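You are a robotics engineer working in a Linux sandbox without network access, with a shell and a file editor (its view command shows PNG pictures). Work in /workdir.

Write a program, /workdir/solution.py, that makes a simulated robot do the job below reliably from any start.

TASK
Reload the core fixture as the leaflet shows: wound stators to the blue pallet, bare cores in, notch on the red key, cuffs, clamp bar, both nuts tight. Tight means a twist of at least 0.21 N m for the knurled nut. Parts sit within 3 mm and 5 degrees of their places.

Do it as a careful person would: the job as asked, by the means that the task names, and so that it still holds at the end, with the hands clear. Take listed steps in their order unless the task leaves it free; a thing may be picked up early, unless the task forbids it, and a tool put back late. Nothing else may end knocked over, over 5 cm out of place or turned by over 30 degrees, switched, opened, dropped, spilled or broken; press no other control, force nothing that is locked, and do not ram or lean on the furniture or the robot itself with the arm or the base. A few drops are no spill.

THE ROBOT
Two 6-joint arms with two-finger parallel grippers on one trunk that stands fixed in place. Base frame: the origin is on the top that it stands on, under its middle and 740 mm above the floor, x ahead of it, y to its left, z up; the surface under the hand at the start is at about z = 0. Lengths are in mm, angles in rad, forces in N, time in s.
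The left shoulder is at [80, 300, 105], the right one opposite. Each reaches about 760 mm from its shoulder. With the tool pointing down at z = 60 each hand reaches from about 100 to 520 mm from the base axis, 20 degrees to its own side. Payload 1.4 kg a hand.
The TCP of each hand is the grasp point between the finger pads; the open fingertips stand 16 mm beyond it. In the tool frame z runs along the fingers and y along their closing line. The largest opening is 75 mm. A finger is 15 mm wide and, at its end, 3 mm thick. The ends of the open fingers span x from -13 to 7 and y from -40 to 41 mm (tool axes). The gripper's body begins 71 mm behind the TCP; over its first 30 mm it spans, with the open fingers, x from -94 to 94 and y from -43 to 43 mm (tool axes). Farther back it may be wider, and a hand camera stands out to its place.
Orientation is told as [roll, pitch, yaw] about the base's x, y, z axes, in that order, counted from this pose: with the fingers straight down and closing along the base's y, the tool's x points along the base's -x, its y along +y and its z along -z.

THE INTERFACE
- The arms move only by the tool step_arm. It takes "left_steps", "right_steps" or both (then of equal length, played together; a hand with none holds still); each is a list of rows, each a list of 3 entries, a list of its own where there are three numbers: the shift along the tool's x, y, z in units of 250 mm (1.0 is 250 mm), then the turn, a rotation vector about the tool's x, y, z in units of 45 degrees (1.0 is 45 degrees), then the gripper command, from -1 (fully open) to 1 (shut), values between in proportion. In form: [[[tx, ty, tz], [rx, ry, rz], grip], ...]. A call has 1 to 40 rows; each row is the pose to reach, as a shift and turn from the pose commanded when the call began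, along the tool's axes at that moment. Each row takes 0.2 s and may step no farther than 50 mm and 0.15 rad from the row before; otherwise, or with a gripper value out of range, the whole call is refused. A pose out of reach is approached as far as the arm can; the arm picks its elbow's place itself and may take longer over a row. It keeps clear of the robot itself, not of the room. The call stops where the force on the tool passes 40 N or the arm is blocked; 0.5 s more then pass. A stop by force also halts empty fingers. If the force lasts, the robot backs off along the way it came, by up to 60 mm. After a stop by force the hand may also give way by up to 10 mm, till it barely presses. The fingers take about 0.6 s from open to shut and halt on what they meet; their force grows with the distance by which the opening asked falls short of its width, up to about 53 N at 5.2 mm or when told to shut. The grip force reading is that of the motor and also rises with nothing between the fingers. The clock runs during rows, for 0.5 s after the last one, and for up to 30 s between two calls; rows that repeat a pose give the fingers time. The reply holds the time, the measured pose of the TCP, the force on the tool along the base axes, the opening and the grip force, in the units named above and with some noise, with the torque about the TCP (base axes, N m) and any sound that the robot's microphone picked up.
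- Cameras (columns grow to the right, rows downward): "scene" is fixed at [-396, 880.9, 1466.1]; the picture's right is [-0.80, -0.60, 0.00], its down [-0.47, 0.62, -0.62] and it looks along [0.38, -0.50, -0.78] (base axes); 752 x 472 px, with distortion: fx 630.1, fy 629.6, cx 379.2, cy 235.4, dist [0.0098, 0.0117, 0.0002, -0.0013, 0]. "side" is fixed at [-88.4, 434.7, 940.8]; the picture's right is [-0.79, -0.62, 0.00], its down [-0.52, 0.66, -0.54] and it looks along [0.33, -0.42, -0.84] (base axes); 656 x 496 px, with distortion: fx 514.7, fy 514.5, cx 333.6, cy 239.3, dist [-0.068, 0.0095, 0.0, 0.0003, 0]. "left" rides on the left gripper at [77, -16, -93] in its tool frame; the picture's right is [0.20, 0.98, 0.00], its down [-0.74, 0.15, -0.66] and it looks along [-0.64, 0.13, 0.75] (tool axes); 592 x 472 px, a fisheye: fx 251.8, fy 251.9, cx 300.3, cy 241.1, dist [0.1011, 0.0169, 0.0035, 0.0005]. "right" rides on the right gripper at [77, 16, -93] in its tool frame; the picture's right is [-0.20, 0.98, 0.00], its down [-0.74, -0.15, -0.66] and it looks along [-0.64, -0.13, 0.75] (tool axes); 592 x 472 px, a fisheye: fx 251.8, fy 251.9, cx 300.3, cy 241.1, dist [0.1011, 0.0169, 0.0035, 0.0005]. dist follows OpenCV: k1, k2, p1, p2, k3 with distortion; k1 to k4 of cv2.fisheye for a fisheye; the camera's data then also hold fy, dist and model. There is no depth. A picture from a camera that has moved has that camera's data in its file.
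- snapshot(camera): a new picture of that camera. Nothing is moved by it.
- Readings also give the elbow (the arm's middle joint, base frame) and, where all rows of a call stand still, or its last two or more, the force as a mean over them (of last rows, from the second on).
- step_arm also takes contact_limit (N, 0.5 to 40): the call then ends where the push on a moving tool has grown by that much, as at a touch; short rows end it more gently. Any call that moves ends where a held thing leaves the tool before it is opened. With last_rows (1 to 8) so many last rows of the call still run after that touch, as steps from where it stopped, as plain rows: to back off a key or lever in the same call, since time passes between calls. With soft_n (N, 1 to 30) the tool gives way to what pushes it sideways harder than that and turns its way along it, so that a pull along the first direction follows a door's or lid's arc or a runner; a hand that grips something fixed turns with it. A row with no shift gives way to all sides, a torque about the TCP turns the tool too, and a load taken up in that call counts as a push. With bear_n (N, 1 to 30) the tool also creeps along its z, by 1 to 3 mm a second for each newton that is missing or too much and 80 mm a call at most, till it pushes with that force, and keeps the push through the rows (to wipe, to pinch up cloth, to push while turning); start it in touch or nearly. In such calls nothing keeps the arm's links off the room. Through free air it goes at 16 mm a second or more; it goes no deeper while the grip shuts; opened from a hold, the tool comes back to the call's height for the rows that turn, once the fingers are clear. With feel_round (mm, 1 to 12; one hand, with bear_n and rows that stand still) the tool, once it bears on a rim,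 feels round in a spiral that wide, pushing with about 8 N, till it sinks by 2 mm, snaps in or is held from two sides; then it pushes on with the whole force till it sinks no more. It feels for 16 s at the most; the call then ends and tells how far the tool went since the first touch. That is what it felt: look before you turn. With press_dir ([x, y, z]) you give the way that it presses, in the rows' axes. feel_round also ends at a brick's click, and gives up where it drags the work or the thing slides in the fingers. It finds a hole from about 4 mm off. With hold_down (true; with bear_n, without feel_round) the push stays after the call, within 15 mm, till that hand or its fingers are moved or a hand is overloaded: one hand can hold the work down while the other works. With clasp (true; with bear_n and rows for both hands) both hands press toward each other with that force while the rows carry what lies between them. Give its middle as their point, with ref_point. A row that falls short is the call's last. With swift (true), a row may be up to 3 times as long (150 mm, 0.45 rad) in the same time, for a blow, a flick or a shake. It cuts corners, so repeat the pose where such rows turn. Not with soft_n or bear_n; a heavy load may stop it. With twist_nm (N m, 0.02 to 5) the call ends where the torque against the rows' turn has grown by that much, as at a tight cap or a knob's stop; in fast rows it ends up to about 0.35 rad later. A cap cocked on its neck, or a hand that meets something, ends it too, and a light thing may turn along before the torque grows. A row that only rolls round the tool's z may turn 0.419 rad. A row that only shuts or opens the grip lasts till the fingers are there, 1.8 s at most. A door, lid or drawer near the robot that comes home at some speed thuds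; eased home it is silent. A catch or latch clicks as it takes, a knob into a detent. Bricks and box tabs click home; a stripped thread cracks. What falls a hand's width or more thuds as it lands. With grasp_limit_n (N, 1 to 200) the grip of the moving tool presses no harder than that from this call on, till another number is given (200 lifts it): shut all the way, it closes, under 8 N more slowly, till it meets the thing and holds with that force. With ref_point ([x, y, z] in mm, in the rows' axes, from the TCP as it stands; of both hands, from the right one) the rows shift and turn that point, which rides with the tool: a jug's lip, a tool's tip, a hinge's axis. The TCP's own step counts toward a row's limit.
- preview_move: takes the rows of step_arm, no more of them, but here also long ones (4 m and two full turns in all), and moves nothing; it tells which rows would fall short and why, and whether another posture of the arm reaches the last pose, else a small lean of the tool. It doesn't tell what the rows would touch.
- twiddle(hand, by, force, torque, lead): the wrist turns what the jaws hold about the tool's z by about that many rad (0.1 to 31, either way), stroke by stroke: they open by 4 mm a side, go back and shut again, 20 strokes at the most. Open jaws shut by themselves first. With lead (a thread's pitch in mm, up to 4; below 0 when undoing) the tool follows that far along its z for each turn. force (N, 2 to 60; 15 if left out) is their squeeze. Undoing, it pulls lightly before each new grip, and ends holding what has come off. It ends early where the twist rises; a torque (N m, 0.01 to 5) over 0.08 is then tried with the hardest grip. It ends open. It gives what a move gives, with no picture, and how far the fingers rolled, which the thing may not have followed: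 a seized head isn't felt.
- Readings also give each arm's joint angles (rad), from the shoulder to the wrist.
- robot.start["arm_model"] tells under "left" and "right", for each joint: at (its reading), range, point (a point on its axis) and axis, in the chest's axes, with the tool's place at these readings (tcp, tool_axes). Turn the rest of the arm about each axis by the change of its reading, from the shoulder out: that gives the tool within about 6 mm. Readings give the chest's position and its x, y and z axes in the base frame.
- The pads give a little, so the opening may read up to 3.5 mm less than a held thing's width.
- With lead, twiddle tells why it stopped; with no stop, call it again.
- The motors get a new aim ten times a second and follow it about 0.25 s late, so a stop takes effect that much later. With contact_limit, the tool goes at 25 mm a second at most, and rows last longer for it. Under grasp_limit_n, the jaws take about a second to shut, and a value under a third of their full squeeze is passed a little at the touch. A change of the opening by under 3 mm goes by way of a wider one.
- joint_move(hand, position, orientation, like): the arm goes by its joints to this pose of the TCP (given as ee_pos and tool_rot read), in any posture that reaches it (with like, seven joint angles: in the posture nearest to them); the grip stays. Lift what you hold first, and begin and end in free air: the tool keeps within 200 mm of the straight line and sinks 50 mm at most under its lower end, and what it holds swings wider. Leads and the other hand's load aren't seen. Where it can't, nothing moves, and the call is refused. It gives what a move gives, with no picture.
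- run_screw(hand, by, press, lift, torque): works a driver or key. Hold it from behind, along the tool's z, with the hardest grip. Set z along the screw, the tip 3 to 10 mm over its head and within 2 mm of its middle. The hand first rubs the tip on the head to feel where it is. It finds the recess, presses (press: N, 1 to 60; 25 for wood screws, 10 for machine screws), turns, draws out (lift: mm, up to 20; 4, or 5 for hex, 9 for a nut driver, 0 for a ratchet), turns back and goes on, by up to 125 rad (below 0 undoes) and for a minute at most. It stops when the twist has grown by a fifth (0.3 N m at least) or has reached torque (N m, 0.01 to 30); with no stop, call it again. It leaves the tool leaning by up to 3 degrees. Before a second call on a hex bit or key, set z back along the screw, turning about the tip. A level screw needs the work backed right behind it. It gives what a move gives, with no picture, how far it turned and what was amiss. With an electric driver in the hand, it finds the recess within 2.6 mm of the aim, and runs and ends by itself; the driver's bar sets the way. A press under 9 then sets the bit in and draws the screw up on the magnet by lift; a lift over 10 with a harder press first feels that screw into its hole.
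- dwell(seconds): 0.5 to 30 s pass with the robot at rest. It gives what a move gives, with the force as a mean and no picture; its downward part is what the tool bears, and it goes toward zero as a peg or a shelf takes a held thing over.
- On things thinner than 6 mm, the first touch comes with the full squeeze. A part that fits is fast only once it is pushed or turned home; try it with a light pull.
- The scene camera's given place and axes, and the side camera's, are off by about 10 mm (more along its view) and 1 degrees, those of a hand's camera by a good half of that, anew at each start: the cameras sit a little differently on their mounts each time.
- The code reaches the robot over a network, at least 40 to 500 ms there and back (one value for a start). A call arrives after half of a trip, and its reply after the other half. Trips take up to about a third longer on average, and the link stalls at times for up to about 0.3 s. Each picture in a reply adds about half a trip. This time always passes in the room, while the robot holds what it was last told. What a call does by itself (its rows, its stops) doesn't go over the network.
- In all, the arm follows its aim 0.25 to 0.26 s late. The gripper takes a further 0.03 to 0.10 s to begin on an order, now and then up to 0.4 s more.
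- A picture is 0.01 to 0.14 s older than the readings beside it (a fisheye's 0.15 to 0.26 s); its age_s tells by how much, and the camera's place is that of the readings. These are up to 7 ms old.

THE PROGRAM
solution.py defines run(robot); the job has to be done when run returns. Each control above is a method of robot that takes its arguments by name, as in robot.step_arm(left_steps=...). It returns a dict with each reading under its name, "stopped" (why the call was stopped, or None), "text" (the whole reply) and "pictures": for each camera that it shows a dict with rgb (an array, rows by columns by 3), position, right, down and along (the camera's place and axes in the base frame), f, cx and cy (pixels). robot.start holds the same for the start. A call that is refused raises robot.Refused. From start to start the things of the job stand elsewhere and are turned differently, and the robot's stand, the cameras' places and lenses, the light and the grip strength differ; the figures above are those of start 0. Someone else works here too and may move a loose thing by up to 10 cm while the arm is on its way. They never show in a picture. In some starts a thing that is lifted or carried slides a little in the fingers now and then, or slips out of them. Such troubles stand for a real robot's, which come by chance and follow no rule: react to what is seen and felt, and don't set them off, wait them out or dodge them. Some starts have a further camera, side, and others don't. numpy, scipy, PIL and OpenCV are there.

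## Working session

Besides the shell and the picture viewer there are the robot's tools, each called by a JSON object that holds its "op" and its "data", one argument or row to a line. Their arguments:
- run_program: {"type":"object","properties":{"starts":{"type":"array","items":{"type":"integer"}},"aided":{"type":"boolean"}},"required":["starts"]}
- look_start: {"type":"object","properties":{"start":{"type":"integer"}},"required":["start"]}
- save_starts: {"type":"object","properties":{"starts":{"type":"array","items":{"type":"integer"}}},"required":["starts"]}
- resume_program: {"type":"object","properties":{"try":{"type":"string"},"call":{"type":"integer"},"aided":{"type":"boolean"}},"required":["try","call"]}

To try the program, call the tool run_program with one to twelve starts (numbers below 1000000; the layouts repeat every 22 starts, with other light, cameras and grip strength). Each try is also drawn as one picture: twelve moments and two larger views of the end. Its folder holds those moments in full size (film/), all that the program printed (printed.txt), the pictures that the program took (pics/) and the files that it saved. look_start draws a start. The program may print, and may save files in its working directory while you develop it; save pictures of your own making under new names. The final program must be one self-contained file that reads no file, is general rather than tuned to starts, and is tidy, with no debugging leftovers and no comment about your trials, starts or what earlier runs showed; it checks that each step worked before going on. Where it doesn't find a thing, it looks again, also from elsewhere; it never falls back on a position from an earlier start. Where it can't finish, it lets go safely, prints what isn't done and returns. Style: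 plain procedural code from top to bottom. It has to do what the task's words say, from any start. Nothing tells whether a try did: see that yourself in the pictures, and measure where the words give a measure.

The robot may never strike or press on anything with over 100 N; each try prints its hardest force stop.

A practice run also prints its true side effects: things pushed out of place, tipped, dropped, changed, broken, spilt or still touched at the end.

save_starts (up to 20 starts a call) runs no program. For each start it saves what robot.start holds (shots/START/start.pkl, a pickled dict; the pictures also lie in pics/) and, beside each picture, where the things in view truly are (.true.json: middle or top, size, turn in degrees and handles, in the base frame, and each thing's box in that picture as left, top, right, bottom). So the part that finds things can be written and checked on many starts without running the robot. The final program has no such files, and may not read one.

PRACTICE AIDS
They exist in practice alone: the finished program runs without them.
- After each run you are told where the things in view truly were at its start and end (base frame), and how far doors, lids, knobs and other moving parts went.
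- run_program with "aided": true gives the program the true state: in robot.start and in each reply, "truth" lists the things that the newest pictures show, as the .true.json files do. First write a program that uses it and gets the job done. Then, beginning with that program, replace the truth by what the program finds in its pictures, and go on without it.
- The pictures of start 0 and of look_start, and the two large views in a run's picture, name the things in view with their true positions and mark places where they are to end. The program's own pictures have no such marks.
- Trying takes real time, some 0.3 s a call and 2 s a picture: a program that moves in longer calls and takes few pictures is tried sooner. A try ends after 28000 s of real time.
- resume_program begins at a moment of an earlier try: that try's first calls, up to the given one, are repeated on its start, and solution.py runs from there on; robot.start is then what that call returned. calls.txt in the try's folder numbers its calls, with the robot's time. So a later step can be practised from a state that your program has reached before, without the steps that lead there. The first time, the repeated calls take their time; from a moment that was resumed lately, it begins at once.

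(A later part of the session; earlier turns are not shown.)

View /workdir/w/a.png

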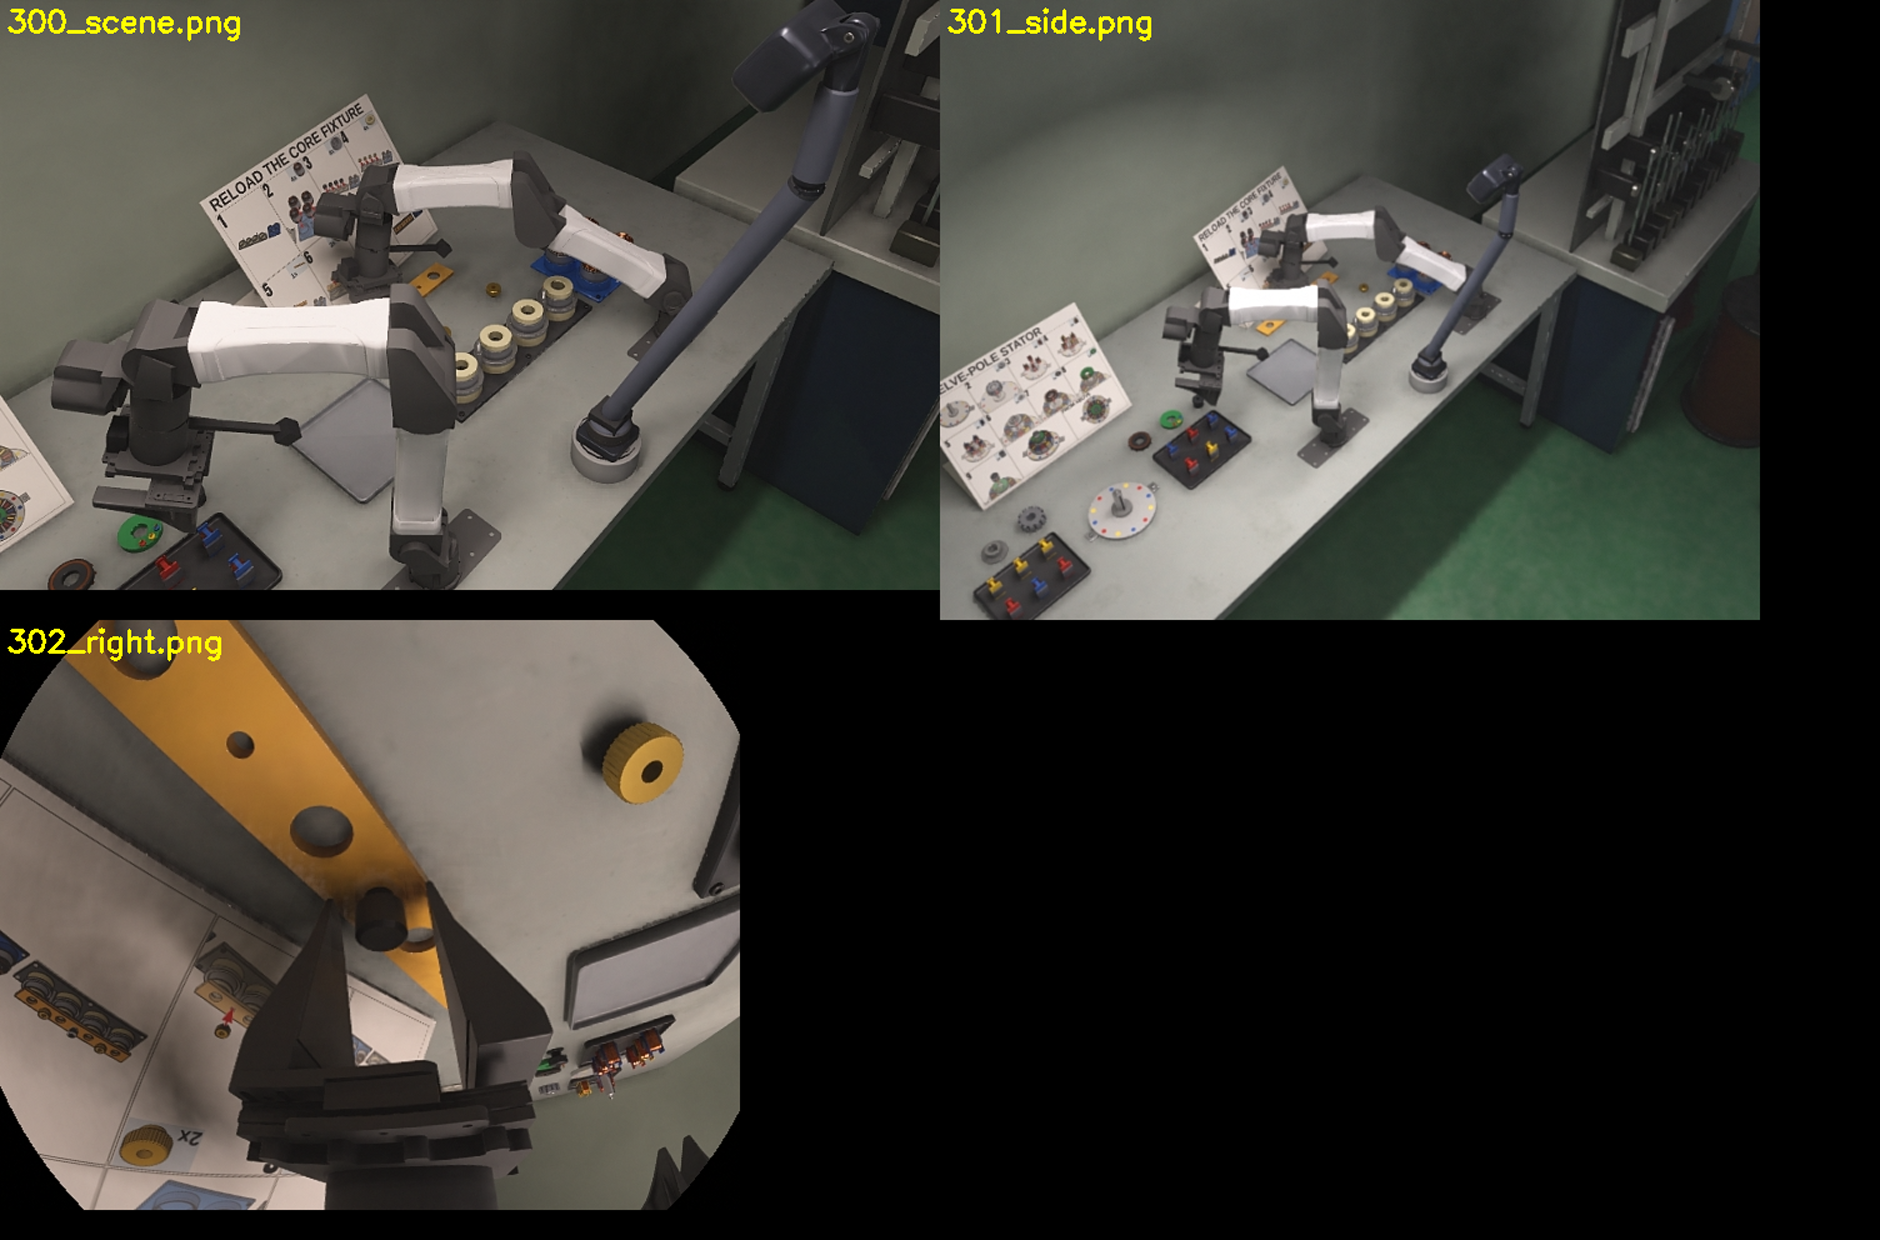

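```bash
cd /workdir/w; cat wrap.py; cat tr.sh; cat odd.sh; df -h /workdir | tail -1; du -sh ../runs
```

```text
"""dev wrapper: logs calls, views and states of sol.py"""
import pickle, time, traceback, copy, numpy as np, cv2
np.set_printoptions(precision=1,suppress=True,linewidth=200)
cv2.setNumThreads(1)
class Log:
    def __init__(s,robot,sol,n0=0):
        s.robot,s.sol,s.n=robot,sol,n0; s.start=robot.start; s.Refused=robot.Refused; s.f=open('log.pk','wb'); s.t=open('trace.txt','w'); s.t0=time.time(); s.depth=0; s.cap=n0+800; s.truth=s.last=None
    def put(s,*a): pickle.dump(a,s.f); s.f.flush()
    def say(s,*a): print('[%d]'%s.n,*a,file=s.t,flush=True)
    def __getattr__(s,name):
        def call(**k):
            if s.n>=s.cap: raise RuntimeError('call cap')
            try: r=getattr(s.robot,name)(**k)
            except s.Refused as e: s.say('REFUSED',name,e); s.put('refused',s.n,name,k,str(e)); raise
            s.n+=1; d={a:b for a,b in r.items() if a not in('pictures','truth')}
            if name=='snapshot': d['pictures']={c:dict(p,rgb=np.array(p['rgb'])) for c,p in r['pictures'].items()}
            s.last=s.last if name=='snapshot' else r; s.truth=r.get('truth'); d['truth']=s.truth and [t for t in s.truth if any(w in str(t.get('name')) for w in ('core','stator','cuff','knurled','clamp','pallet'))]
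            s.put('call',s.n,name,k,d)
            if r.get('stopped'): s.say('STOPPED',name,r['stopped'])
            extra=[l for l in r['text'].split('\n') if l and not l.startswith(('left','right','clock','chest')) and name!='snapshot']
            if extra: s.say(name,' | '.join(extra)[:400])
            return r
        return call
def instrument(L):
    S=L.sol
    def state(room=False): return dict(belief=S.belief,arms=S.arms,world={k:v for k,v in S.world.items() if room or k!='room'})
    def hook(name,after=None,before=None):
        f=getattr(S,name)
        def g(*a,**k):
            b=before(*a,**k) if before else None
            r=f(*a,**k)
            if after: after(r,b,*a,**k)
            return r
        setattr(S,name,g)
    def P(p): return '%s t%.0f y%.0f'%(p[0],np.degrees(S.tilt_of(p)),np.degrees(S.heading_of(p)))
    L.tracks=[]
    NAMES=dict(stator='small wound stator',core='small bare core',cuff='nylon cuff',bar='clamp bar',nut='knurled nut')
    def T(kind,at):
        c=[t for t in L.truth or [] if t['name']==NAMES[kind]]
        if not c: return ''
        t=min(c,key=lambda t:np.linalg.norm((np.array(t['centre'])-at)*[1,1,.3])); return 'T%s y%d t%d'%(np.array(t['centre']).astype(int),t['yaw'],t['tilt'])
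    def rel(hand):
        a=S.arms[hand]; g=L.plan; now=S.compose(S.tool_pose(hand),a['hold']); goal=g['goal']
        if g['seat']: goal=(S.seat_pose(g['seat'])[0],goal[1])
        return '%s r%s'%(now[0]-goal[0],np.degrees(S.to_vector(now[1]@goal[1].T)).round().astype(int))
    def a_cmd(r,b,robot,hand,aims,*a,**k):
        arm=S.arms[hand]; L.put('cmd',L.n,hand,b,aims,arm['joints'],arm['way'],arm['part'] and arm['part']['kind'],r is not None)
        L.reply=r
    hook('command',a_cmd,lambda robot,hand,*a,**k:(S.arms[hand]['aim'],S.arms[hand]['joints']))
    def a_look(v,b,robot,hand): L.view=v; L.put('look',L.n,hand,{k:v[k] for k in('hand','joints','way','width','load','pose','tool','fit')},state())
    hook('look',a_look)
    hook('fit_belief',lambda r,b,view,*a:view.update(fit=max([view.get('fit',(0,0,1e9)),(r['seen'],r['hits'],r['surprise'])],key=lambda f:f[1]-f[2])))
    def a_map(r,b,views):
        L.put('map',L.n,[{k:v[k] for k in('hand','joints','way','width','load')} for v in views],state(True))
        L.say('map',r,'%.0fs'%(time.time()-L.t0),'; '.join('%s%s%.2f'%(p['kind'],p['pose'][0].round(),p['score']) for p in S.world.get('parts',[])))
    hook('map_bench',a_map)
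    hook('choose_move',None,lambda kind:L.put('state',L.n,kind,state()))
    def a_plan(r,b,part,*a,**k): L.plan=r; L.say('plan',part['kind'],P(part['pose']),r.get('hand'),'c%.0f'%r['cost'],'seat',r.get('seat'),'th%.1f'%np.arccos(-r['hold'][1][2,2].clip(-1,1)) if 'hold' in r else '','' if r.get('seat',1) else P(r['goal']))
    hook('plan_part',a_plan)
    def a_find(r,b,part,view,*a,**k):
        L.put('fit',L.n,part['kind'],part['pose'],part['score'],False); L.say(' find',r,'s%.2f'%part['score'],'d',part['pose'][0]-b[0],'r',np.degrees(S.to_vector(part['pose'][1]@b[1].T)),'t%.0f'%np.degrees(S.tilt_of(part['pose'])),'loc%s'%np.round(view['fit']),T(part['kind'],part['pose'][0]))
    hook('find_again',a_find,lambda part,*a,**k:part['pose'])
    def a_hold(r,b,robot,hand,*a,**k):
        arm=S.arms[hand]; h=arm['hold']; n=L.plan['hold']; L.put('fit',L.n,arm['part']['kind'],h,arm['part']['score'],True)
        L.say(' hold','s%.2f'%arm['part']['score'],'d',h[0]-n[0],'r',np.degrees(S.to_vector(h[1]@n[1].T)),'loc%s'%np.round(L.view['fit']),'now',rel(hand))
    hook('measure_hold',a_hold)
    def b_open(robot,hand,o):
        if o==0 and not S.arms[hand]['part']:
            g=L.plan; now=S.compose(S.invert(S.tool_pose(hand)),g['part']['pose']); L.say(' shut at',now[0]-g['hold'][0])
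    hook('set_opening',lambda r,b,robot,hand,o:L.say(' width %.1f'%r) if o==0 and not S.arms[hand]['part'] else 0,b_open)
    hook('pick',lambda r,b,*a:0 if r else L.say('PICK FAILED'))
    def a_wob(r,b,robot,hand,*a): L.say('  wobble',bool(r),rel(hand),'F',L.reply and np.array(L.reply[hand+'_contact_force']),'w%.1f'%S.arms[hand]['width'])
    hook('wobble',a_wob)
    hook('track_part',lambda r,b,*a,**k:L.tracks.append(r))
    def b_seat(part,view): L.tracks.clear(); return part['pose']
    def a_seat(r,b,part,view):
        pose,sc=L.tracks[0]; d=S.difference(pose,b); L.put('fit',L.n,part['kind'],pose,sc,False)
        L.say('SEATED' if r else 'NOT SEATED',part['kind'],'s%.2f'%sc,d[:3],np.degrees(d[3:]),'loc%s'%np.round(view['fit']),T(part['kind'],b[0]))
    hook('is_seated',a_seat,b_seat)
    def a_turn(r,b,robot,hand,seat,hold,heights,headings,*a):
        if len(headings)>1 and headings[0]>headings[-1] or len(headings)==1: L.say('   turn',bool(r),'h%.1f'%np.min(heights),'by%.1f'%(headings[0]-headings[-1]),S.compose(S.tool_pose(hand),hold)[0]-S.seat_pose(seat)[0],'Tz%.2f'%L.last[hand+'_wrist_torque'][2],'w%.1f'%S.arms[hand]['width'],T('nut',S.seat_pose(seat)[0]))
    hook('turn_nut',a_turn)
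    hook('start_nut',lambda r,*a:L.say(' start_nut',r))
    disc=S.discover
    def discover(kind,views):
        if len(views)==1: L.say(' discover',kind,'...')
        for p in disc(kind,views):
            if len(views)==1: L.say(' discover',kind,P(p['pose']),'s%.2f'%p['score'],T(kind,p['pose'][0])); L.put('fit',L.n,kind,p['pose'],p['score'],False)
            yield p
    S.discover=discover
    def a_exam(r,b,p,views): L.put('fit',L.n,p['kind'],p['pose'],p['score'],False); L.say('  examine',len(views),P(p['pose']),'s%.2f'%p['score'],T(p['kind'],p['pose'][0]))
    hook('examine',a_exam)
    hook('inspect',lambda r,b,robot,p:L.say('INSPECTED',p['kind'],r))
    hook('lead_marks',lambda r,*a:L.say('   leads %.2f'%r))
    for name in ('search_near','search_bench','make_room','set_down','spare_goal'): hook(name,None,lambda *a,name=name:L.say(name.upper()))
    hook('bring',lambda r,*a:r or L.say('BRING FAILED'))
    hook('tighten',lambda r,*a:L.say(' tighten',r))
def records(run):
    f=open(f'/workdir/runs/{run}/log.pk','rb')
    while True:
        try: yield pickle.load(f)
        except EOFError: return
def restore(S,run,n):
    room=None
    for r in records(run):
        if r[0]=='map': room=r[3]['world']['room']
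        if r[0] in('state','look') and r[1]==n: st=r[-1]
    S.prepare_shapes(); S.belief.update(st['belief']); S.arms.update(st['arms']); S.world.update(st['world'])
    if room is not None: S.world['room']=room
def guarded(robot,sol,work,n0=0):
    L=Log(robot,sol,n0); instrument(L)
    try: work(L)
    except Exception: L.say(traceback.format_exc()); print('EXC',traceback.format_exc()[-300:])
    L.put('state',L.n,'end',dict(belief=sol.belief,arms=sol.arms,world={k:v for k,v in sol.world.items() if k!='room'})); L.say('end %.0fs real %.0fs cpu'%(time.time()-L.t0,time.process_time()))
#!/bin/bash
# trace lines of run $1 between calls $2 and $3
awk -v a=$2 -v b=$3 '{n=substr($1,2)+0} n>=a && n<=b' /workdir/runs/$1/trace.txt | sed 's/; the commanded pose is now the measured one//; s/  */ /g' | cut -c1-${4:-190}
#!/bin/bash
# unusual events of a run
for d in /workdir/runs/$1*; do echo "== $(basename $d) $(tail -1 $d/trace.txt)"; grep -E "STOPPED|FAILED|NOT SEATED|SEARCH|MAKE_ROOM|SPARE|False|REFUSED|Error|discover|leads" $d/trace.txt | sed 's/; the commanded pose is now the measured one//; s/step_arm stopped in //' | cut -c1-${2:-150}; done
/dev/vda        252G   12G   70G  14% /
7.9G	../runs
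```

```bash
cd /workdir/w; cat devsol.py; cp devsol.py ../solution.py
```

```text
import os, sys, shutil
os.environ['OPENBLAS_NUM_THREADS']='1'
sys.path.insert(0,'/workdir/w')
import sol, wrap
def run(robot):
    shutil.copy('/workdir/w/sol.py','sol_used.txt')
    wrap.guarded(robot,sol,sol.run)
```

{"op": "run_program", "data": {
  "starts": [311,330,331,335,336,339,340,341,344,345,350,351],
  "aided": true
}}

```text
start 311: the program ran to its end; ended at 1155 s after 405 calls; force stops 0; side effects: none; picture: runs/026_start311/film.png
truly, at the start (base frame, mm): small wound stator middle [297.0, 266.0, 29.0], turned -144.0 degrees; small bare core middle [429.0, 185.0, 13.0], turned 101.0 degrees; nylon cuff middle [325.0, 55.0, 9.0], turned -85.0 degrees; small wound stator middle [412.0, -292.0, 31.0], turned 82.0 degrees; small bare core middle [405.0, 280.0, 13.0], turned -5.0 degrees; nylon cuff middle [320.0, -103.0, 9.0], turned -107.0 degrees; small wound stator middle [325.0, 50.0, 42.0], turned -57.0 degrees; small bare core middle [168.0, 1.0, 13.0], turned -139.0 degrees; nylon cuff middle [177.0, -266.0, 9.0], turned -145.0 degrees; small wound stator middle [438.0, -417.0, 25.0], turned 167.0 degrees; small bare core middle [51.0, 118.0, 13.0], turned 55.0 degrees; nylon cuff middle [454.0, -309.0, 13.0], turned 37.0 degrees; clamp bar middle [448.0, -68.0, 16.0], turned -86.0 degrees; knurled nut middle [352.0, -24.0, 9.0], turned 128.0 degrees; knurled nut middle [362.0, -170.0, 9.0], turned 176.0 degrees; grey core tray middle [289.0, 210.0, 7.0], turned -90.0 degrees
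truly, at the end (base frame, mm): small wound stator middle [241.0, -315.0, 35.0], turned 106.0 degrees; small bare core middle [245.0, -122.0, 43.0], turned -90.0 degrees; nylon cuff middle [245.0, 46.0, 57.0], turned -171.0 degrees; small wound stator middle [319.0, -315.0, 35.0], turned 132.0 degrees; small bare core middle [245.0, 46.0, 43.0], turned -90.0 degrees; nylon cuff middle [245.0, -122.0, 57.0], turned -18.0 degrees; small wound stator middle [241.0, -394.0, 35.0], turned -163.0 degrees; small bare core middle [245.0, -38.0, 43.0], turned -89.0 degrees; nylon cuff middle [245.0, -205.0, 57.0], turned 157.0 degrees; small wound stator middle [319.0, -394.0, 35.0], turned -159.0 degrees; small bare core middle [245.0, -206.0, 43.0], turned -91.0 degrees; nylon cuff middle [245.0, -38.0, 57.0], turned 149.0 degrees; clamp bar middle [245.0, -79.0, 82.0], turned -90.0 degrees; knurled nut middle [245.0, 4.0, 83.0], turned 126.0 degrees; knurled nut middle [245.0, -164.0, 83.0], turned -133.0 degrees; blue pole middle [239.0, 473.0, 25.0], turned 180.0 degrees
The fixture is reloaded.

start 330: the program ran to its end; ended at 1313 s after 473 calls; force stops 0; side effects: none; picture: runs/026_start330/film.png
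truly, at the start (base frame, mm): small wound stator middle [166.0, -111.0, 25.0], turned 169.0 degrees; small bare core middle [286.0, 208.0, 17.0], turned -22.0 degrees; nylon cuff middle [326.0, 52.0, 9.0], turned -103.0 degrees; small wound stator middle [342.0, -258.0, 29.0], turned 70.0 degrees; small bare core middle [95.0, 128.0, 13.0], turned -107.0 degrees; nylon cuff middle [334.0, -27.0, 9.0], turned 13.0 degrees; small wound stator middle [466.0, -348.0, 25.0], turned 11.0 degrees; small bare core middle [474.0, 251.0, 13.0], turned -158.0 degrees; nylon cuff middle [345.0, -202.0, 9.0], turned 145.0 degrees; small wound stator middle [350.0, -143.0, 25.0], turned -112.0 degrees; small bare core middle [189.0, 341.0, 13.0], turned 109.0 degrees; nylon cuff middle [151.0, -11.0, 9.0], turned -58.0 degrees; clamp bar middle [431.0, -88.0, 16.0], turned -88.0 degrees; knurled nut middle [189.0, -289.0, 9.0], turned 167.0 degrees; knurled nut middle [512.0, -359.0, 9.0], turned 128.0 degrees; mandrel nut middle [390.0, 445.0, 12.0], turned -90.0 degrees
truly, at the end (base frame, mm): small wound stator middle [241.0, -394.0, 35.0], turned 123.0 degrees; small bare core middle [245.0, 46.0, 43.0], turned -90.0 degrees; nylon cuff middle [245.0, -38.0, 57.0], turned -4.0 degrees; small wound stator middle [319.0, -316.0, 35.0], turned 26.0 degrees; small bare core middle [245.0, -206.0, 43.0], turned -91.0 degrees; nylon cuff middle [244.0, 46.0, 57.0], turned -83.0 degrees; small wound stator middle [319.0, -394.0, 35.0], turned -141.0 degrees; small bare core middle [245.0, -122.0, 43.0], turned -90.0 degrees; nylon cuff middle [245.0, -206.0, 57.0], turned 70.0 degrees; small wound stator middle [241.0, -316.0, 35.0], turned -165.0 degrees; small bare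 core middle [245.0, -38.0, 43.0], turned -90.0 degrees; nylon cuff middle [245.0, -122.0, 57.0], turned -83.0 degrees; clamp bar middle [245.0, -79.0, 82.0], turned -90.0 degrees; knurled nut middle [245.0, 4.0, 83.0], turned -22.0 degrees; knurled nut middle [245.0, -164.0, 83.0], turned 165.0 degrees; blue pole middle [239.0, 473.0, 25.0], turned 180.0 degrees
The fixture is reloaded.

start 331: the program ran to its end; ended at 1158 s after 385 calls; force stops 0; side effects: none; picture: runs/026_start331/film.png
truly, at the start (base frame, mm): small wound stator middle [161.0, 182.0, 29.0], turned 17.0 degrees; small bare core middle [258.0, 179.0, 17.0], turned -74.0 degrees; nylon cuff middle [154.0, -17.0, 9.0], turned 104.0 degrees; small wound stator middle [319.0, -127.0, 25.0], turned -121.0 degrees; small bare core middle [336.0, 50.0, 13.0], turned 98.0 degrees; nylon cuff middle [333.0, -33.0, 9.0], turned -99.0 degrees; small wound stator middle [381.0, -368.0, 29.0], turned -105.0 degrees; small bare core middle [473.0, 235.0, 13.0], turned -161.0 degrees; nylon cuff middle [482.0, 147.0, 9.0], turned -37.0 degrees; small wound stator middle [308.0, -31.0, 41.0], turned 6.0 degrees; small bare core middle [283.0, 264.0, 17.0], turned 22.0 degrees; nylon cuff middle [375.0, -292.0, 9.0], turned -106.0 degrees; clamp bar middle [430.0, -80.0, 16.0], turned -90.0 degrees; knurled nut middle [297.0, -267.0, 9.0], turned -12.0 degrees; knurled nut middle [359.0, -206.0, 9.0], turned 128.0 degrees; mandrel nut middle [390.0, 445.0, 12.0], turned -90.0 degrees
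truly, at the end (base frame, mm): small wound stator middle [319.0, -316.0, 35.0], turned -150.0 degrees; small bare core middle [245.0, -206.0, 43.0], turned -90.0 degrees; nylon cuff middle [245.0, -122.0, 57.0], turned 85.0 degrees; small wound stator middle [241.0, -316.0, 35.0], turned -180.0 degrees; small bare core middle [245.0, -122.0, 43.0], turned -89.0 degrees; nylon cuff middle [245.0, -38.0, 57.0], turned -23.0 degrees; small wound stator middle [319.0, -394.0, 35.0], turned -151.0 degrees; small bare core middle [245.0, -38.0, 43.0], turned -90.0 degrees; nylon cuff middle [245.0, 46.0, 57.0], turned -4.0 degrees; small wound stator middle [241.0, -394.0, 35.0], turned 1.0 degrees; small bare core middle [245.0, 46.0, 43.0], turned -90.0 degrees; nylon cuff middle [245.0, -206.0, 57.0], turned 166.0 degrees; clamp bar middle [245.0, -80.0, 82.0], turned -90.0 degrees; knurled nut middle [245.0, -164.0, 83.0], turned 150.0 degrees; knurled nut middle [245.0, 4.0, 83.0], turned 171.0 degrees; blue pole middle [307.0, 473.0, 25.0], turned 180.0 degrees
The fixture is reloaded.

start 335: the program ran to its end; ended at 1192 s after 419 calls; force stops 0; side effects: none; picture: runs/026_start335/film.png
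truly, at the start (base frame, mm): small wound stator middle [163.0, 426.0, 25.0], turned -95.0 degrees; small bare core middle [133.0, 184.0, 13.0], turned 175.0 degrees; nylon cuff middle [358.0, 98.0, 9.0], turned -91.0 degrees; small wound stator middle [319.0, 319.0, 29.0], turned -116.0 degrees; small bare core middle [425.0, 434.0, 13.0], turned 160.0 degrees; nylon cuff middle [74.0, -77.0, 9.0], turned -8.0 degrees; small wound stator middle [435.0, -196.0, 25.0], turned 118.0 degrees; small bare core middle [280.0, 466.0, 13.0], turned 161.0 degrees; nylon cuff middle [316.0, -29.0, 9.0], turned 124.0 degrees; small wound stator middle [315.0, 65.0, 34.0], turned 15.0 degrees; small bare core middle [437.0, 266.0, 13.0], turned -69.0 degrees; nylon cuff middle [343.0, -115.0, 9.0], turned -96.0 degrees; clamp bar middle [438.0, 26.0, 16.0], turned -86.0 degrees; knurled nut middle [371.0, -286.0, 9.0], turned -71.0 degrees; knurled nut middle [524.0, -251.0, 9.0], turned -98.0 degrees; grey core tray middle [288.0, 300.0, 7.0], turned -90.0 degrees
truly, at the end (base frame, mm): small wound stator middle [319.0, -217.0, 35.0], turned -105.0 degrees; small bare core middle [245.0, -106.0, 43.0], turned -90.0 degrees; nylon cuff middle [245.0, 62.0, 57.0], turned 160.0 degrees; small wound stator middle [241.0, -216.0, 35.0], turned -67.0 degrees; small bare core middle [245.0, 146.0, 43.0], turned -90.0 degrees; nylon cuff middle [245.0, 147.0, 57.0], turned -83.0 degrees; small wound stator middle [319.0, -294.0, 35.0], turned 67.0 degrees; small bare core middle [245.0, 62.0, 43.0], turned -89.0 degrees; nylon cuff middle [245.0, -22.0, 57.0], turned -146.0 degrees; small wound stator middle [241.0, -294.0, 35.0], turned -110.0 degrees; small bare core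 middle [245.0, -22.0, 43.0], turned -91.0 degrees; nylon cuff middle [244.0, -106.0, 57.0], turned -29.0 degrees; clamp bar middle [245.0, 21.0, 82.0], turned -90.0 degrees; knurled nut middle [245.0, -64.0, 83.0], turned 89.0 degrees; knurled nut middle [245.0, 104.0, 83.0], turned -93.0 degrees; blue pole middle [239.0, 573.0, 25.0], turned 180.0 degrees
The fixture is reloaded.

start 336: the program ran to its end; ended at 1143 s after 403 calls; force stops 0; side effects: none; picture: runs/026_start336/film.png
truly, at the start (base frame, mm): small wound stator middle [166.0, -3.0, 25.0], turned -146.0 degrees; small bare core middle [421.0, 315.0, 13.0], turned 172.0 degrees; nylon cuff middle [346.0, 97.0, 9.0], turned -148.0 degrees; small wound stator middle [297.0, -26.0, 38.0], turned -82.0 degrees; small bare core middle [405.0, 210.0, 13.0], turned -15.0 degrees; nylon cuff middle [316.0, 4.0, 11.0], turned -93.0 degrees; small wound stator middle [310.0, -117.0, 30.0], turned 101.0 degrees; small bare core middle [82.0, 90.0, 13.0], turned -4.0 degrees; nylon cuff middle [349.0, -183.0, 9.0], turned -28.0 degrees; small wound stator middle [420.0, -295.0, 25.0], turned -42.0 degrees; small bare core middle [250.0, 388.0, 13.0], turned -114.0 degrees; nylon cuff middle [258.0, -445.0, 9.0], turned 124.0 degrees; clamp bar middle [467.0, -36.0, 16.0], turned -85.0 degrees; knurled nut middle [609.0, -236.0, 9.0], turned -113.0 degrees; knurled nut middle [143.0, -118.0, 9.0], turned -62.0 degrees; grey core tray middle [233.0, 272.0, 7.0], turned -89.0 degrees
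truly, at the end (base frame, mm): small wound stator middle [241.0, -265.0, 35.0], turned 96.0 degrees; small bare core middle [245.0, -72.0, 43.0], turned -90.0 degrees; nylon cuff middle [245.0, 96.0, 57.0], turned -152.0 degrees; small wound stator middle [319.0, -344.0, 35.0], turned 161.0 degrees; small bare core middle [245.0, 96.0, 43.0], turned -90.0 degrees; nylon cuff middle [245.0, 12.0, 57.0], turned 170.0 degrees; small wound stator middle [241.0, -344.0, 35.0], turned -21.0 degrees; small bare core middle [245.0, -156.0, 43.0], turned -89.0 degrees; nylon cuff middle [245.0, -156.0, 57.0], turned -17.0 degrees; small wound stator middle [319.0, -265.0, 35.0], turned -30.0 degrees; small bare core middle [245.0, 12.0, 43.0], turned -90.0 degrees; nylon cuff middle [245.0, -72.0, 57.0], turned -97.0 degrees; clamp bar middle [245.0, -30.0, 82.0], turned -90.0 degrees; knurled nut middle [245.0, 54.0, 83.0], turned 52.0 degrees; knurled nut middle [245.0, -114.0, 83.0], turned -43.0 degrees; blue pole middle [239.0, 523.0, 25.0], turned 180.0 degrees
The fixture is reloaded.

start 339: the program ran to its end; ended at 1524 s after 495 calls; force stops 0; side effects: none; picture: runs/026_start339/film.png
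truly, at the start (base frame, mm): small wound stator middle [130.0, -4.0, 30.0], turned 105.0 degrees; small bare core middle [89.0, 468.0, 13.0], turned 142.0 degrees; nylon cuff middle [434.0, 374.0, 9.0], turned 140.0 degrees; small wound stator middle [298.0, -13.0, 25.0], turned 153.0 degrees; small bare core middle [454.0, 281.0, 13.0], turned -179.0 degrees; nylon cuff middle [284.0, 136.0, 9.0], turned 110.0 degrees; small wound stator middle [299.0, 292.0, 34.0], turned 135.0 degrees; small bare core middle [21.0, 127.0, 13.0], turned 107.0 degrees; nylon cuff middle [406.0, -266.0, 9.0], turned -43.0 degrees; small wound stator middle [378.0, -151.0, 25.0], turned -115.0 degrees; small bare core middle [180.0, 300.0, 17.0], turned 143.0 degrees; nylon cuff middle [107.0, 82.0, 9.0], turned -117.0 degrees; clamp bar middle [380.0, 70.0, 16.0], turned -90.0 degrees; knurled nut middle [132.0, -61.0, 9.0], turned 139.0 degrees; knurled nut middle [284.0, -90.0, 9.0], turned -44.0 degrees; grey core tray middle [236.0, 350.0, 7.0], turned -90.0 degrees
truly, at the end (base frame, mm): small wound stator middle [269.0, -244.0, 35.0], turned -9.0 degrees; small bare core middle [195.0, 112.0, 43.0], turned -90.0 degrees; nylon cuff middle [195.0, 196.0, 57.0], turned 54.0 degrees; small wound stator middle [191.0, -243.0, 35.0], turned 83.0 degrees; small bare core middle [195.0, 28.0, 43.0], turned -90.0 degrees; nylon cuff middle [195.0, 112.0, 57.0], turned 13.0 degrees; small wound stator middle [191.0, -167.0, 35.0], turned -93.0 degrees; small bare core middle [195.0, -56.0, 43.0], turned -90.0 degrees; nylon cuff middle [195.0, -56.0, 57.0], turned 111.0 degrees; small wound stator middle [269.0, -165.0, 35.0], turned 151.0 degrees; small bare core middle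 [195.0, 196.0, 43.0], turned 90.0 degrees; nylon cuff middle [195.0, 28.0, 57.0], turned -176.0 degrees; clamp bar middle [195.0, 70.0, 82.0], turned 90.0 degrees; knurled nut middle [195.0, -14.0, 83.0], turned 2.0 degrees; knurled nut middle [195.0, 154.0, 83.0], turned -7.0 degrees; blue pole middle [257.0, 623.0, 25.0], turned 180.0 degrees
The fixture is reloaded.

start 340: the program ran to its end; ended at 1185 s after 431 calls; force stops 0; side effects: none; picture: runs/026_start340/film.png
truly, at the start (base frame, mm): small wound stator middle [310.0, -80.0, 30.0], turned 100.0 degrees; small bare core middle [131.0, 188.0, 13.0], turned 119.0 degrees; nylon cuff middle [342.0, -173.0, 9.0], turned -78.0 degrees; small wound stator middle [147.0, 81.0, 25.0], turned 136.0 degrees; small bare core middle [245.0, 43.0, 17.0], turned -61.0 degrees; nylon cuff middle [465.0, 111.0, 9.0], turned -138.0 degrees; small wound stator middle [336.0, -280.0, 31.0], turned -12.0 degrees; small bare core middle [97.0, -101.0, 13.0], turned -63.0 degrees; nylon cuff middle [354.0, -324.0, 12.0], turned -64.0 degrees; small wound stator middle [379.0, -464.0, 29.0], turned 17.0 degrees; small bare core middle [144.0, -9.0, 13.0], turned -156.0 degrees; nylon cuff middle [164.0, -219.0, 9.0], turned -78.0 degrees; clamp bar middle [446.0, -193.0, 16.0], turned -88.0 degrees; knurled nut middle [424.0, -428.0, 9.0], turned -105.0 degrees; knurled nut middle [315.0, -240.0, 9.0], turned 8.0 degrees; mandrel nut middle [390.0, 345.0, 12.0], turned -90.0 degrees
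truly, at the end (base frame, mm): small wound stator middle [319.0, -416.0, 35.0], turned 66.0 degrees; small bare core middle [245.0, -222.0, 43.0], turned -91.0 degrees; nylon cuff middle [245.0, -222.0, 57.0], turned -107.0 degrees; small wound stator middle [241.0, -416.0, 35.0], turned 17.0 degrees; small bare core middle [245.0, -54.0, 43.0], turned -90.0 degrees; nylon cuff middle [245.0, -54.0, 57.0], turned -129.0 degrees; small wound stator middle [241.0, -494.0, 35.0], turned 14.0 degrees; small bare core middle [245.0, -138.0, 43.0], turned -90.0 degrees; nylon cuff middle [245.0, -138.0, 57.0], turned -52.0 degrees; small wound stator middle [319.0, -494.0, 35.0], turned -26.0 degrees; small bare core middle [245.0, -306.0, 43.0], turned -90.0 degrees; nylon cuff middle [245.0, -306.0, 57.0], turned -167.0 degrees; clamp bar middle [245.0, -181.0, 82.0], turned -90.0 degrees; knurled nut middle [245.0, -96.0, 83.0], turned -98.0 degrees; knurled nut middle [245.0, -264.0, 83.0], turned 130.0 degrees; blue pole middle [307.0, 497.0, 25.0], turned 180.0 degrees
The fixture is reloaded.

start 341: the program ran to its end; ended at 1115 s after 401 calls; force stops 0; side effects: none; picture: runs/026_start341/film.png
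truly, at the start (base frame, mm): small wound stator middle [188.0, 514.0, 25.0], turned -3.0 degrees; small bare core middle [354.0, 472.0, 17.0], turned 113.0 degrees; nylon cuff middle [333.0, 232.0, 9.0], turned 34.0 degrees; small wound stator middle [339.0, 164.0, 25.0], turned -135.0 degrees; small bare core middle [433.0, 307.0, 13.0], turned 67.0 degrees; nylon cuff middle [154.0, 285.0, 9.0], turned 72.0 degrees; small wound stator middle [378.0, -10.0, 25.0], turned 10.0 degrees; small bare core middle [136.0, 186.0, 13.0], turned 161.0 degrees; nylon cuff middle [173.0, 90.0, 9.0], turned -144.0 degrees; small wound stator middle [156.0, -27.0, 25.0], turned 112.0 degrees; small bare core middle [256.0, 432.0, 17.0], turned 67.0 degrees; nylon cuff middle [349.0, -57.0, 9.0], turned -143.0 degrees; clamp bar middle [469.0, 72.0, 16.0], turned -93.0 degrees; knurled nut middle [427.0, -249.0, 9.0], turned -20.0 degrees; knurled nut middle [573.0, -110.0, 9.0], turned -111.0 degrees; grey core tray middle [312.0, 449.0, 7.0], turned -91.0 degrees
truly, at the end (base frame, mm): small wound stator middle [319.0, -116.0, 35.0], turned -130.0 degrees; small bare core middle [245.0, 162.0, 43.0], turned -90.0 degrees; nylon cuff middle [245.0, 246.0, 57.0], turned 150.0 degrees; small wound stator middle [241.0, -116.0, 35.0], turned -46.0 degrees; small bare core middle [245.0, 78.0, 43.0], turned -90.0 degrees; nylon cuff middle [245.0, 162.0, 57.0], turned -34.0 degrees; small wound stator middle [319.0, -195.0, 35.0], turned -12.0 degrees; small bare core middle [245.0, 246.0, 43.0], turned -90.0 degrees; nylon cuff middle [245.0, 78.0, 57.0], turned -67.0 degrees; small wound stator middle [241.0, -194.0, 35.0], turned 167.0 degrees; small bare core middle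 [245.0, -6.0, 43.0], turned -90.0 degrees; nylon cuff middle [245.0, -6.0, 57.0], turned -114.0 degrees; clamp bar middle [246.0, 119.0, 82.0], turned -90.0 degrees; knurled nut middle [245.0, 36.0, 83.0], turned 163.0 degrees; knurled nut middle [245.0, 204.0, 83.0], turned 66.0 degrees; grey core tray middle [312.0, 448.0, 7.0], turned -91.0 degrees
The fixture is reloaded.

start 344: the program ran to its end; ended at 1161 s after 411 calls; force stops 0; side effects: none; picture: runs/026_start344/film.png
truly, at the start (base frame, mm): small wound stator middle [316.0, -145.0, 32.0], turned 75.0 degrees; small bare core middle [441.0, 26.0, 13.0], turned 114.0 degrees; nylon cuff middle [166.0, -183.0, 9.0], turned -82.0 degrees; small wound stator middle [145.0, 18.0, 25.0], turned 80.0 degrees; small bare core middle [339.0, 215.0, 13.0], turned 117.0 degrees; nylon cuff middle [320.0, -185.0, 13.0], turned -92.0 degrees; small wound stator middle [280.0, -370.0, 38.0], turned -147.0 degrees; small bare core middle [105.0, 114.0, 13.0], turned 74.0 degrees; nylon cuff middle [320.0, -68.0, 9.0], turned 49.0 degrees; small wound stator middle [486.0, -493.0, 33.0], turned 164.0 degrees; small bare core middle [244.0, 47.0, 17.0], turned 153.0 degrees; nylon cuff middle [170.0, -259.0, 9.0], turned -89.0 degrees; clamp bar middle [447.0, -209.0, 16.0], turned -92.0 degrees; knurled nut middle [347.0, -351.0, 9.0], turned -56.0 degrees; knurled nut middle [509.0, -461.0, 9.0], turned -112.0 degrees; mandrel nut middle [390.0, 345.0, 12.0], turned -90.0 degrees
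truly, at the end (base frame, mm): small wound stator middle [319.0, -416.0, 35.0], turned 167.0 degrees; small bare core middle [245.0, -306.0, 43.0], turned -90.0 degrees; nylon cuff middle [245.0, -138.0, 57.0], turned 45.0 degrees; small wound stator middle [241.0, -416.0, 35.0], turned 56.0 degrees; small bare core middle [245.0, -54.0, 43.0], turned -90.0 degrees; nylon cuff middle [244.0, -222.0, 57.0], turned 23.0 degrees; small wound stator middle [241.0, -495.0, 35.0], turned -150.0 degrees; small bare core middle [245.0, -138.0, 43.0], turned -90.0 degrees; nylon cuff middle [245.0, -54.0, 57.0], turned 142.0 degrees; small wound stator middle [319.0, -494.0, 35.0], turned 131.0 degrees; small bare core middle [245.0, -222.0, 43.0], turned -90.0 degrees; nylon cuff middle [245.0, -306.0, 57.0], turned -18.0 degrees; clamp bar middle [245.0, -180.0, 82.0], turned -90.0 degrees; knurled nut middle [245.0, -264.0, 83.0], turned 50.0 degrees; knurled nut middle [245.0, -96.0, 83.0], turned -33.0 degrees; yellow pole middle [239.0, 435.0, 25.0], turned 180.0 degrees
The fixture is reloaded.

start 345: the program ran to its end; ended at 1320 s after 456 calls; force stops 0; side effects: none; picture: runs/026_start345/film.png
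truly, at the start (base frame, mm): small wound stator middle [340.0, 81.0, 25.0], turned 2.0 degrees; small bare core middle [325.0, 289.0, 17.0], turned -67.0 degrees; nylon cuff middle [334.0, 190.0, 9.0], turned -96.0 degrees; small wound stator middle [382.0, -260.0, 33.0], turned 95.0 degrees; small bare core middle [331.0, 519.0, 13.0], turned -10.0 degrees; nylon cuff middle [359.0, 144.0, 9.0], turned 174.0 degrees; small wound stator middle [128.0, 159.0, 28.0], turned -149.0 degrees; small bare core middle [230.0, 390.0, 17.0], turned 171.0 degrees; nylon cuff middle [144.0, 82.0, 9.0], turned 155.0 degrees; small wound stator middle [320.0, -77.0, 31.0], turned 83.0 degrees; small bare core middle [492.0, 306.0, 13.0], turned -85.0 degrees; nylon cuff middle [361.0, -91.0, 13.0], turned -137.0 degrees; clamp bar middle [430.0, 70.0, 16.0], turned -90.0 degrees; knurled nut middle [485.0, 143.0, 9.0], turned 75.0 degrees; knurled nut middle [408.0, -235.0, 11.0], turned 175.0 degrees; grey core tray middle [283.0, 335.0, 7.0], turned -92.0 degrees
truly, at the end (base frame, mm): small wound stator middle [241.0, -243.0, 35.0], turned 139.0 degrees; small bare core middle [245.0, 112.0, 43.0], turned -89.0 degrees; nylon cuff middle [245.0, 196.0, 57.0], turned 33.0 degrees; small wound stator middle [319.0, -244.0, 35.0], turned -72.0 degrees; small bare core middle [245.0, -56.0, 43.0], turned -89.0 degrees; nylon cuff middle [245.0, 112.0, 57.0], turned 71.0 degrees; small wound stator middle [241.0, -166.0, 35.0], turned 31.0 degrees; small bare core middle [245.0, 196.0, 43.0], turned -90.0 degrees; nylon cuff middle [245.0, -56.0, 57.0], turned 100.0 degrees; small wound stator middle [319.0, -166.0, 35.0], turned -80.0 degrees; small bare core middle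 [245.0, 28.0, 43.0], turned -91.0 degrees; nylon cuff middle [245.0, 29.0, 57.0], turned 112.0 degrees; clamp bar middle [245.0, 69.0, 82.0], turned -90.0 degrees; knurled nut middle [245.0, 154.0, 83.0], turned 78.0 degrees; knurled nut middle [245.0, -14.0, 83.0], turned -45.0 degrees; blue pole middle [239.0, 623.0, 25.0], turned 180.0 degrees
The fixture is reloaded.

start 350: the program ran to its end; ended at 1223 s after 399 calls; force stops 0; side effects: none; picture: runs/026_start350/film.png
truly, at the start (base frame, mm): small wound stator middle [308.0, 161.0, 29.0], turned -82.0 degrees; small bare core middle [170.0, 49.0, 13.0], turned -89.0 degrees; nylon cuff middle [349.0, 28.0, 9.0], turned -122.0 degrees; small wound stator middle [319.0, 82.0, 28.0], turned 52.0 degrees; small bare core middle [431.0, 259.0, 13.0], turned -161.0 degrees; nylon cuff middle [435.0, 152.0, 9.0], turned 1.0 degrees; small wound stator middle [356.0, -81.0, 25.0], turned -173.0 degrees; small bare core middle [144.0, 155.0, 13.0], turned -173.0 degrees; nylon cuff middle [83.0, -123.0, 9.0], turned -112.0 degrees; small wound stator middle [328.0, -246.0, 25.0], turned -127.0 degrees; small bare core middle [308.0, 236.0, 17.0], turned 88.0 degrees; nylon cuff middle [545.0, -242.0, 9.0], turned -117.0 degrees; clamp bar middle [446.0, -67.0, 16.0], turned -89.0 degrees; knurled nut middle [316.0, -115.0, 9.0], turned -23.0 degrees; knurled nut middle [405.0, -342.0, 9.0], turned 163.0 degrees; mandrel nut middle [390.0, 445.0, 12.0], turned -90.0 degrees
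truly, at the end (base frame, mm): small wound stator middle [319.0, -394.0, 35.0], turned -28.0 degrees; small bare core middle [245.0, -122.0, 43.0], turned -91.0 degrees; nylon cuff middle [245.0, -38.0, 57.0], turned -2.0 degrees; small wound stator middle [241.0, -316.0, 35.0], turned -87.0 degrees; small bare core middle [245.0, 46.0, 43.0], turned -90.0 degrees; nylon cuff middle [245.0, 46.0, 57.0], turned 0.0 degrees; small wound stator middle [241.0, -394.0, 35.0], turned 15.0 degrees; small bare core middle [245.0, -206.0, 43.0], turned -91.0 degrees; nylon cuff middle [245.0, -205.0, 57.0], turned 165.0 degrees; small wound stator middle [319.0, -316.0, 35.0], turned -133.0 degrees; small bare core middle [245.0, -38.0, 43.0], turned -90.0 degrees; nylon cuff middle [245.0, -121.0, 57.0], turned -94.0 degrees; clamp bar middle [245.0, -79.0, 82.0], turned -90.0 degrees; knurled nut middle [245.0, -164.0, 83.0], turned 110.0 degrees; knurled nut middle [245.0, 4.0, 83.0], turned -120.0 degrees; blue pole middle [239.0, 473.0, 25.0], turned 180.0 degrees
The fixture is reloaded.

start 351: the program ran to its end; ended at 1141 s after 398 calls; force stops 0; side effects: none; picture: runs/026_start351/film.png
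truly, at the start (base frame, mm): small wound stator middle [321.0, -347.0, 25.0], turned -136.0 degrees; small bare core middle [526.0, 127.0, 13.0], turned -55.0 degrees; nylon cuff middle [123.0, -123.0, 9.0], turned 170.0 degrees; small wound stator middle [437.0, 84.0, 25.0], turned 76.0 degrees; small bare core middle [327.0, -53.0, 13.0], turned 120.0 degrees; nylon cuff middle [342.0, -135.0, 9.0], turned -85.0 degrees; small wound stator middle [154.0, -25.0, 25.0], turned -172.0 degrees; small bare core middle [246.0, 92.0, 17.0], turned -80.0 degrees; nylon cuff middle [342.0, -223.0, 9.0], turned 119.0 degrees; small wound stator middle [402.0, -496.0, 25.0], turned 138.0 degrees; small bare core middle [68.0, 147.0, 13.0], turned 32.0 degrees; nylon cuff middle [372.0, -266.0, 9.0], turned -77.0 degrees; clamp bar middle [426.0, -136.0, 16.0], turned -90.0 degrees; knurled nut middle [185.0, -332.0, 9.0], turned 38.0 degrees; knurled nut middle [416.0, -417.0, 9.0], turned -156.0 degrees; mandrel nut middle [390.0, 345.0, 12.0], turned -90.0 degrees
truly, at the end (base frame, mm): small wound stator middle [319.0, -416.0, 35.0], turned 43.0 degrees; small bare core middle [245.0, -54.0, 43.0], turned -90.0 degrees; nylon cuff middle [245.0, -54.0, 57.0], turned -176.0 degrees; small wound stator middle [241.0, -416.0, 35.0], turned -121.0 degrees; small bare core middle [245.0, -222.0, 43.0], turned -90.0 degrees; nylon cuff middle [245.0, -138.0, 57.0], turned -105.0 degrees; small wound stator middle [240.0, -494.0, 35.0], turned 142.0 degrees; small bare core middle [245.0, -306.0, 43.0], turned -90.0 degrees; nylon cuff middle [245.0, -222.0, 57.0], turned -103.0 degrees; small wound stator middle [319.0, -494.0, 35.0], turned 100.0 degrees; small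 bare core middle [245.0, -138.0, 43.0], turned -90.0 degrees; nylon cuff middle [245.0, -306.0, 57.0], turned -165.0 degrees; clamp bar middle [245.0, -181.0, 82.0], turned -90.0 degrees; knurled nut middle [245.0, -96.0, 83.0], turned 126.0 degrees; knurled nut middle [245.0, -264.0, 83.0], turned 26.0 degrees; red pole middle [239.0, 497.0, 25.0], turned 180.0 degrees
The fixture is reloaded.
```

```bash
cd /workdir; cp w/final_024.py solution.py; cd w; ./odd.sh 026 140 | grep -v "leads" | head -150
```

```text
== 026_start311 [405] end 2033s real 142s cpu
[74]  find False s0.00 d [0. 0. 0.] r [0. 0. 0.] t0 loc[77. 59.  0.] T[ 451 -503   25] y167 t0
[74] SEARCH_NEAR
[74]  discover stator ...
[76]  discover stator ...
[76]  discover stator [ 449.5 -499.7   24.5] t0 y107 s0.56 T[ 451 -503   25] y167 t0
[179] SEARCH_BENCH
[181]  discover cuff ...
[183]  discover cuff ...
[185]  discover cuff ...
[187]  discover cuff ...
[189]  discover cuff ...
[189]  discover cuff [318.7  58.9   9. ] t0 y115 s0.82 T[325  55   9] y-85 t0
== 026_start330 [473] end 2197s real 184s cpu
[150]   wobble False [ 0.5  1.8 29.3] r[-2  1  1] F [-4.2  6.1 -4. ] w55.3
[178] STOPPED row 8 (right hand): the held thing left the tool
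[178] BRING FAILED
[180] SEARCH_NEAR
[183]  discover core ...
[183]  discover core [112.3 148.8  12. ] t0 y-17 s0.65 T[123 148  13] y-107 t0
[266]  find False s0.11 d [0. 0. 0.] r [0. 0. 0.] t0 loc[13.  9.  0.] T[458 -42  16] y-89 t0
[266] SEARCH_NEAR
[266]  discover bar ...
[266]  discover bar [442.9 -48.4   0.9] t0 y2 s0.89 T[458 -42  16] y-89 t0
[375] PICK FAILED
== 026_start331 [385] end 2058s real 138s cpu
== 026_start335 [419] end 2064s real 146s cpu
[268]  find False s0.00 d [0. 0. 0.] r [0. 0. 0.] t0 loc[30. 11.  0.] T[ 604 -292    9] y-99 t0
[268] SEARCH_NEAR
[268]  discover nut ...
[268]  discover nut [ 592.7 -309.7    9.5] t0 y9 s0.44 T[ 604 -292    9] y-99 t0
[274] PICK FAILED
== 026_start336 [403] end 2001s real 148s cpu
== 026_start339 [495] end 2380s real 188s cpu
[140] STOPPED row 8 (left hand): the held thing left the tool
[140] BRING FAILED
[142] SEARCH_NEAR
[145]  discover core ...
[145]  discover core [181.8 312.6  13.9] t0 y-86 s0.49 T[169 312  22] y3 t167
[177] PICK FAILED
[199] MAKE_ROOM
[242] SPARE_GOAL
[354] STOPPED row 8 (right hand): the held thing left the tool
[354] BRING FAILED
[356] SEARCH_NEAR
[359]  discover nut ...
[359]  discover nut [286.  -93.2   9.2] t0 y-31 s0.86 T[288 -89   9] y-35 t0
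== 026_start340 [431] end 2047s real 141s cpu
[84]  find False s0.05 d [0. 0. 0.] r [0. 0. 0.] t14 loc[173. 101.   1.] T[ 441 -502   25] y15 t0
[84] SEARCH_NEAR
[84]  discover stator ...
[84]  discover stator [ 448.  -495.4   24.5] t0 y-59 s0.55 T[ 441 -502   25] y15 t0
[127] STOPPED row 10 (right hand): the held thing left the tool
[127] BRING FAILED
[129] SEARCH_NEAR
[132]  discover core ...
[132]  discover core [137.2   6.5  11.8] t0 y-55 s0.63 T[142   5  13] y-146 t0
== 026_start341 [401] end 1977s real 140s cpu
== 026_start344 [411] end 2101s real 149s cpu
[48] STOPPED row 8 (right hand): the held thing left the tool
[48] BRING FAILED
[50] SEARCH_NEAR
[53]  discover stator ...
[55]  discover stator ...
[55]  discover stator [ 330.8 -327.1   39.1] t81 y22 s0.33 T[ 328 -340   28] y172 t90
[277]  find False s0.08 d [0. 0. 0.] r [0. 0. 0.] t0 loc[152.  99.   0.] T[ 386 -363    9] y-52 t0
[277] SEARCH_NEAR
[277]  discover nut ...
[277]  discover nut [ 390.9 -355.2    9.2] t0 y160 s0.66 T[ 386 -363    9] y-52 t0
== 026_start345 [456] end 2219s real 197s cpu
[56]  find False s0.02 d [0. 0. 0.] r [0. 0. 0.] t0 loc[520. 357.   3.] T[333   5  25] y1 t0
[56] SEARCH_NEAR
[56]  discover stator ...
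[56]  discover stator [328.4   0.6  24.3] t0 y-69 s0.62 T[333   5  25] y1 t0
[177]  find False s0.12 d [0. 0. 0.] r [0. 0. 0.] t0 loc[0. 0. 0.] T[242 360  17] y-86 t0
[177] SEARCH_NEAR
[177]  discover core ...
[177]  discover core [243.5 359.3  13.6] t0 y3 s0.69 T[242 360  17] y-86 t0
[183] PICK FAILED
== 026_start350 [399] end 2102s real 149s cpu
== 026_start351 [398] end 2031s real 135s cpu
```

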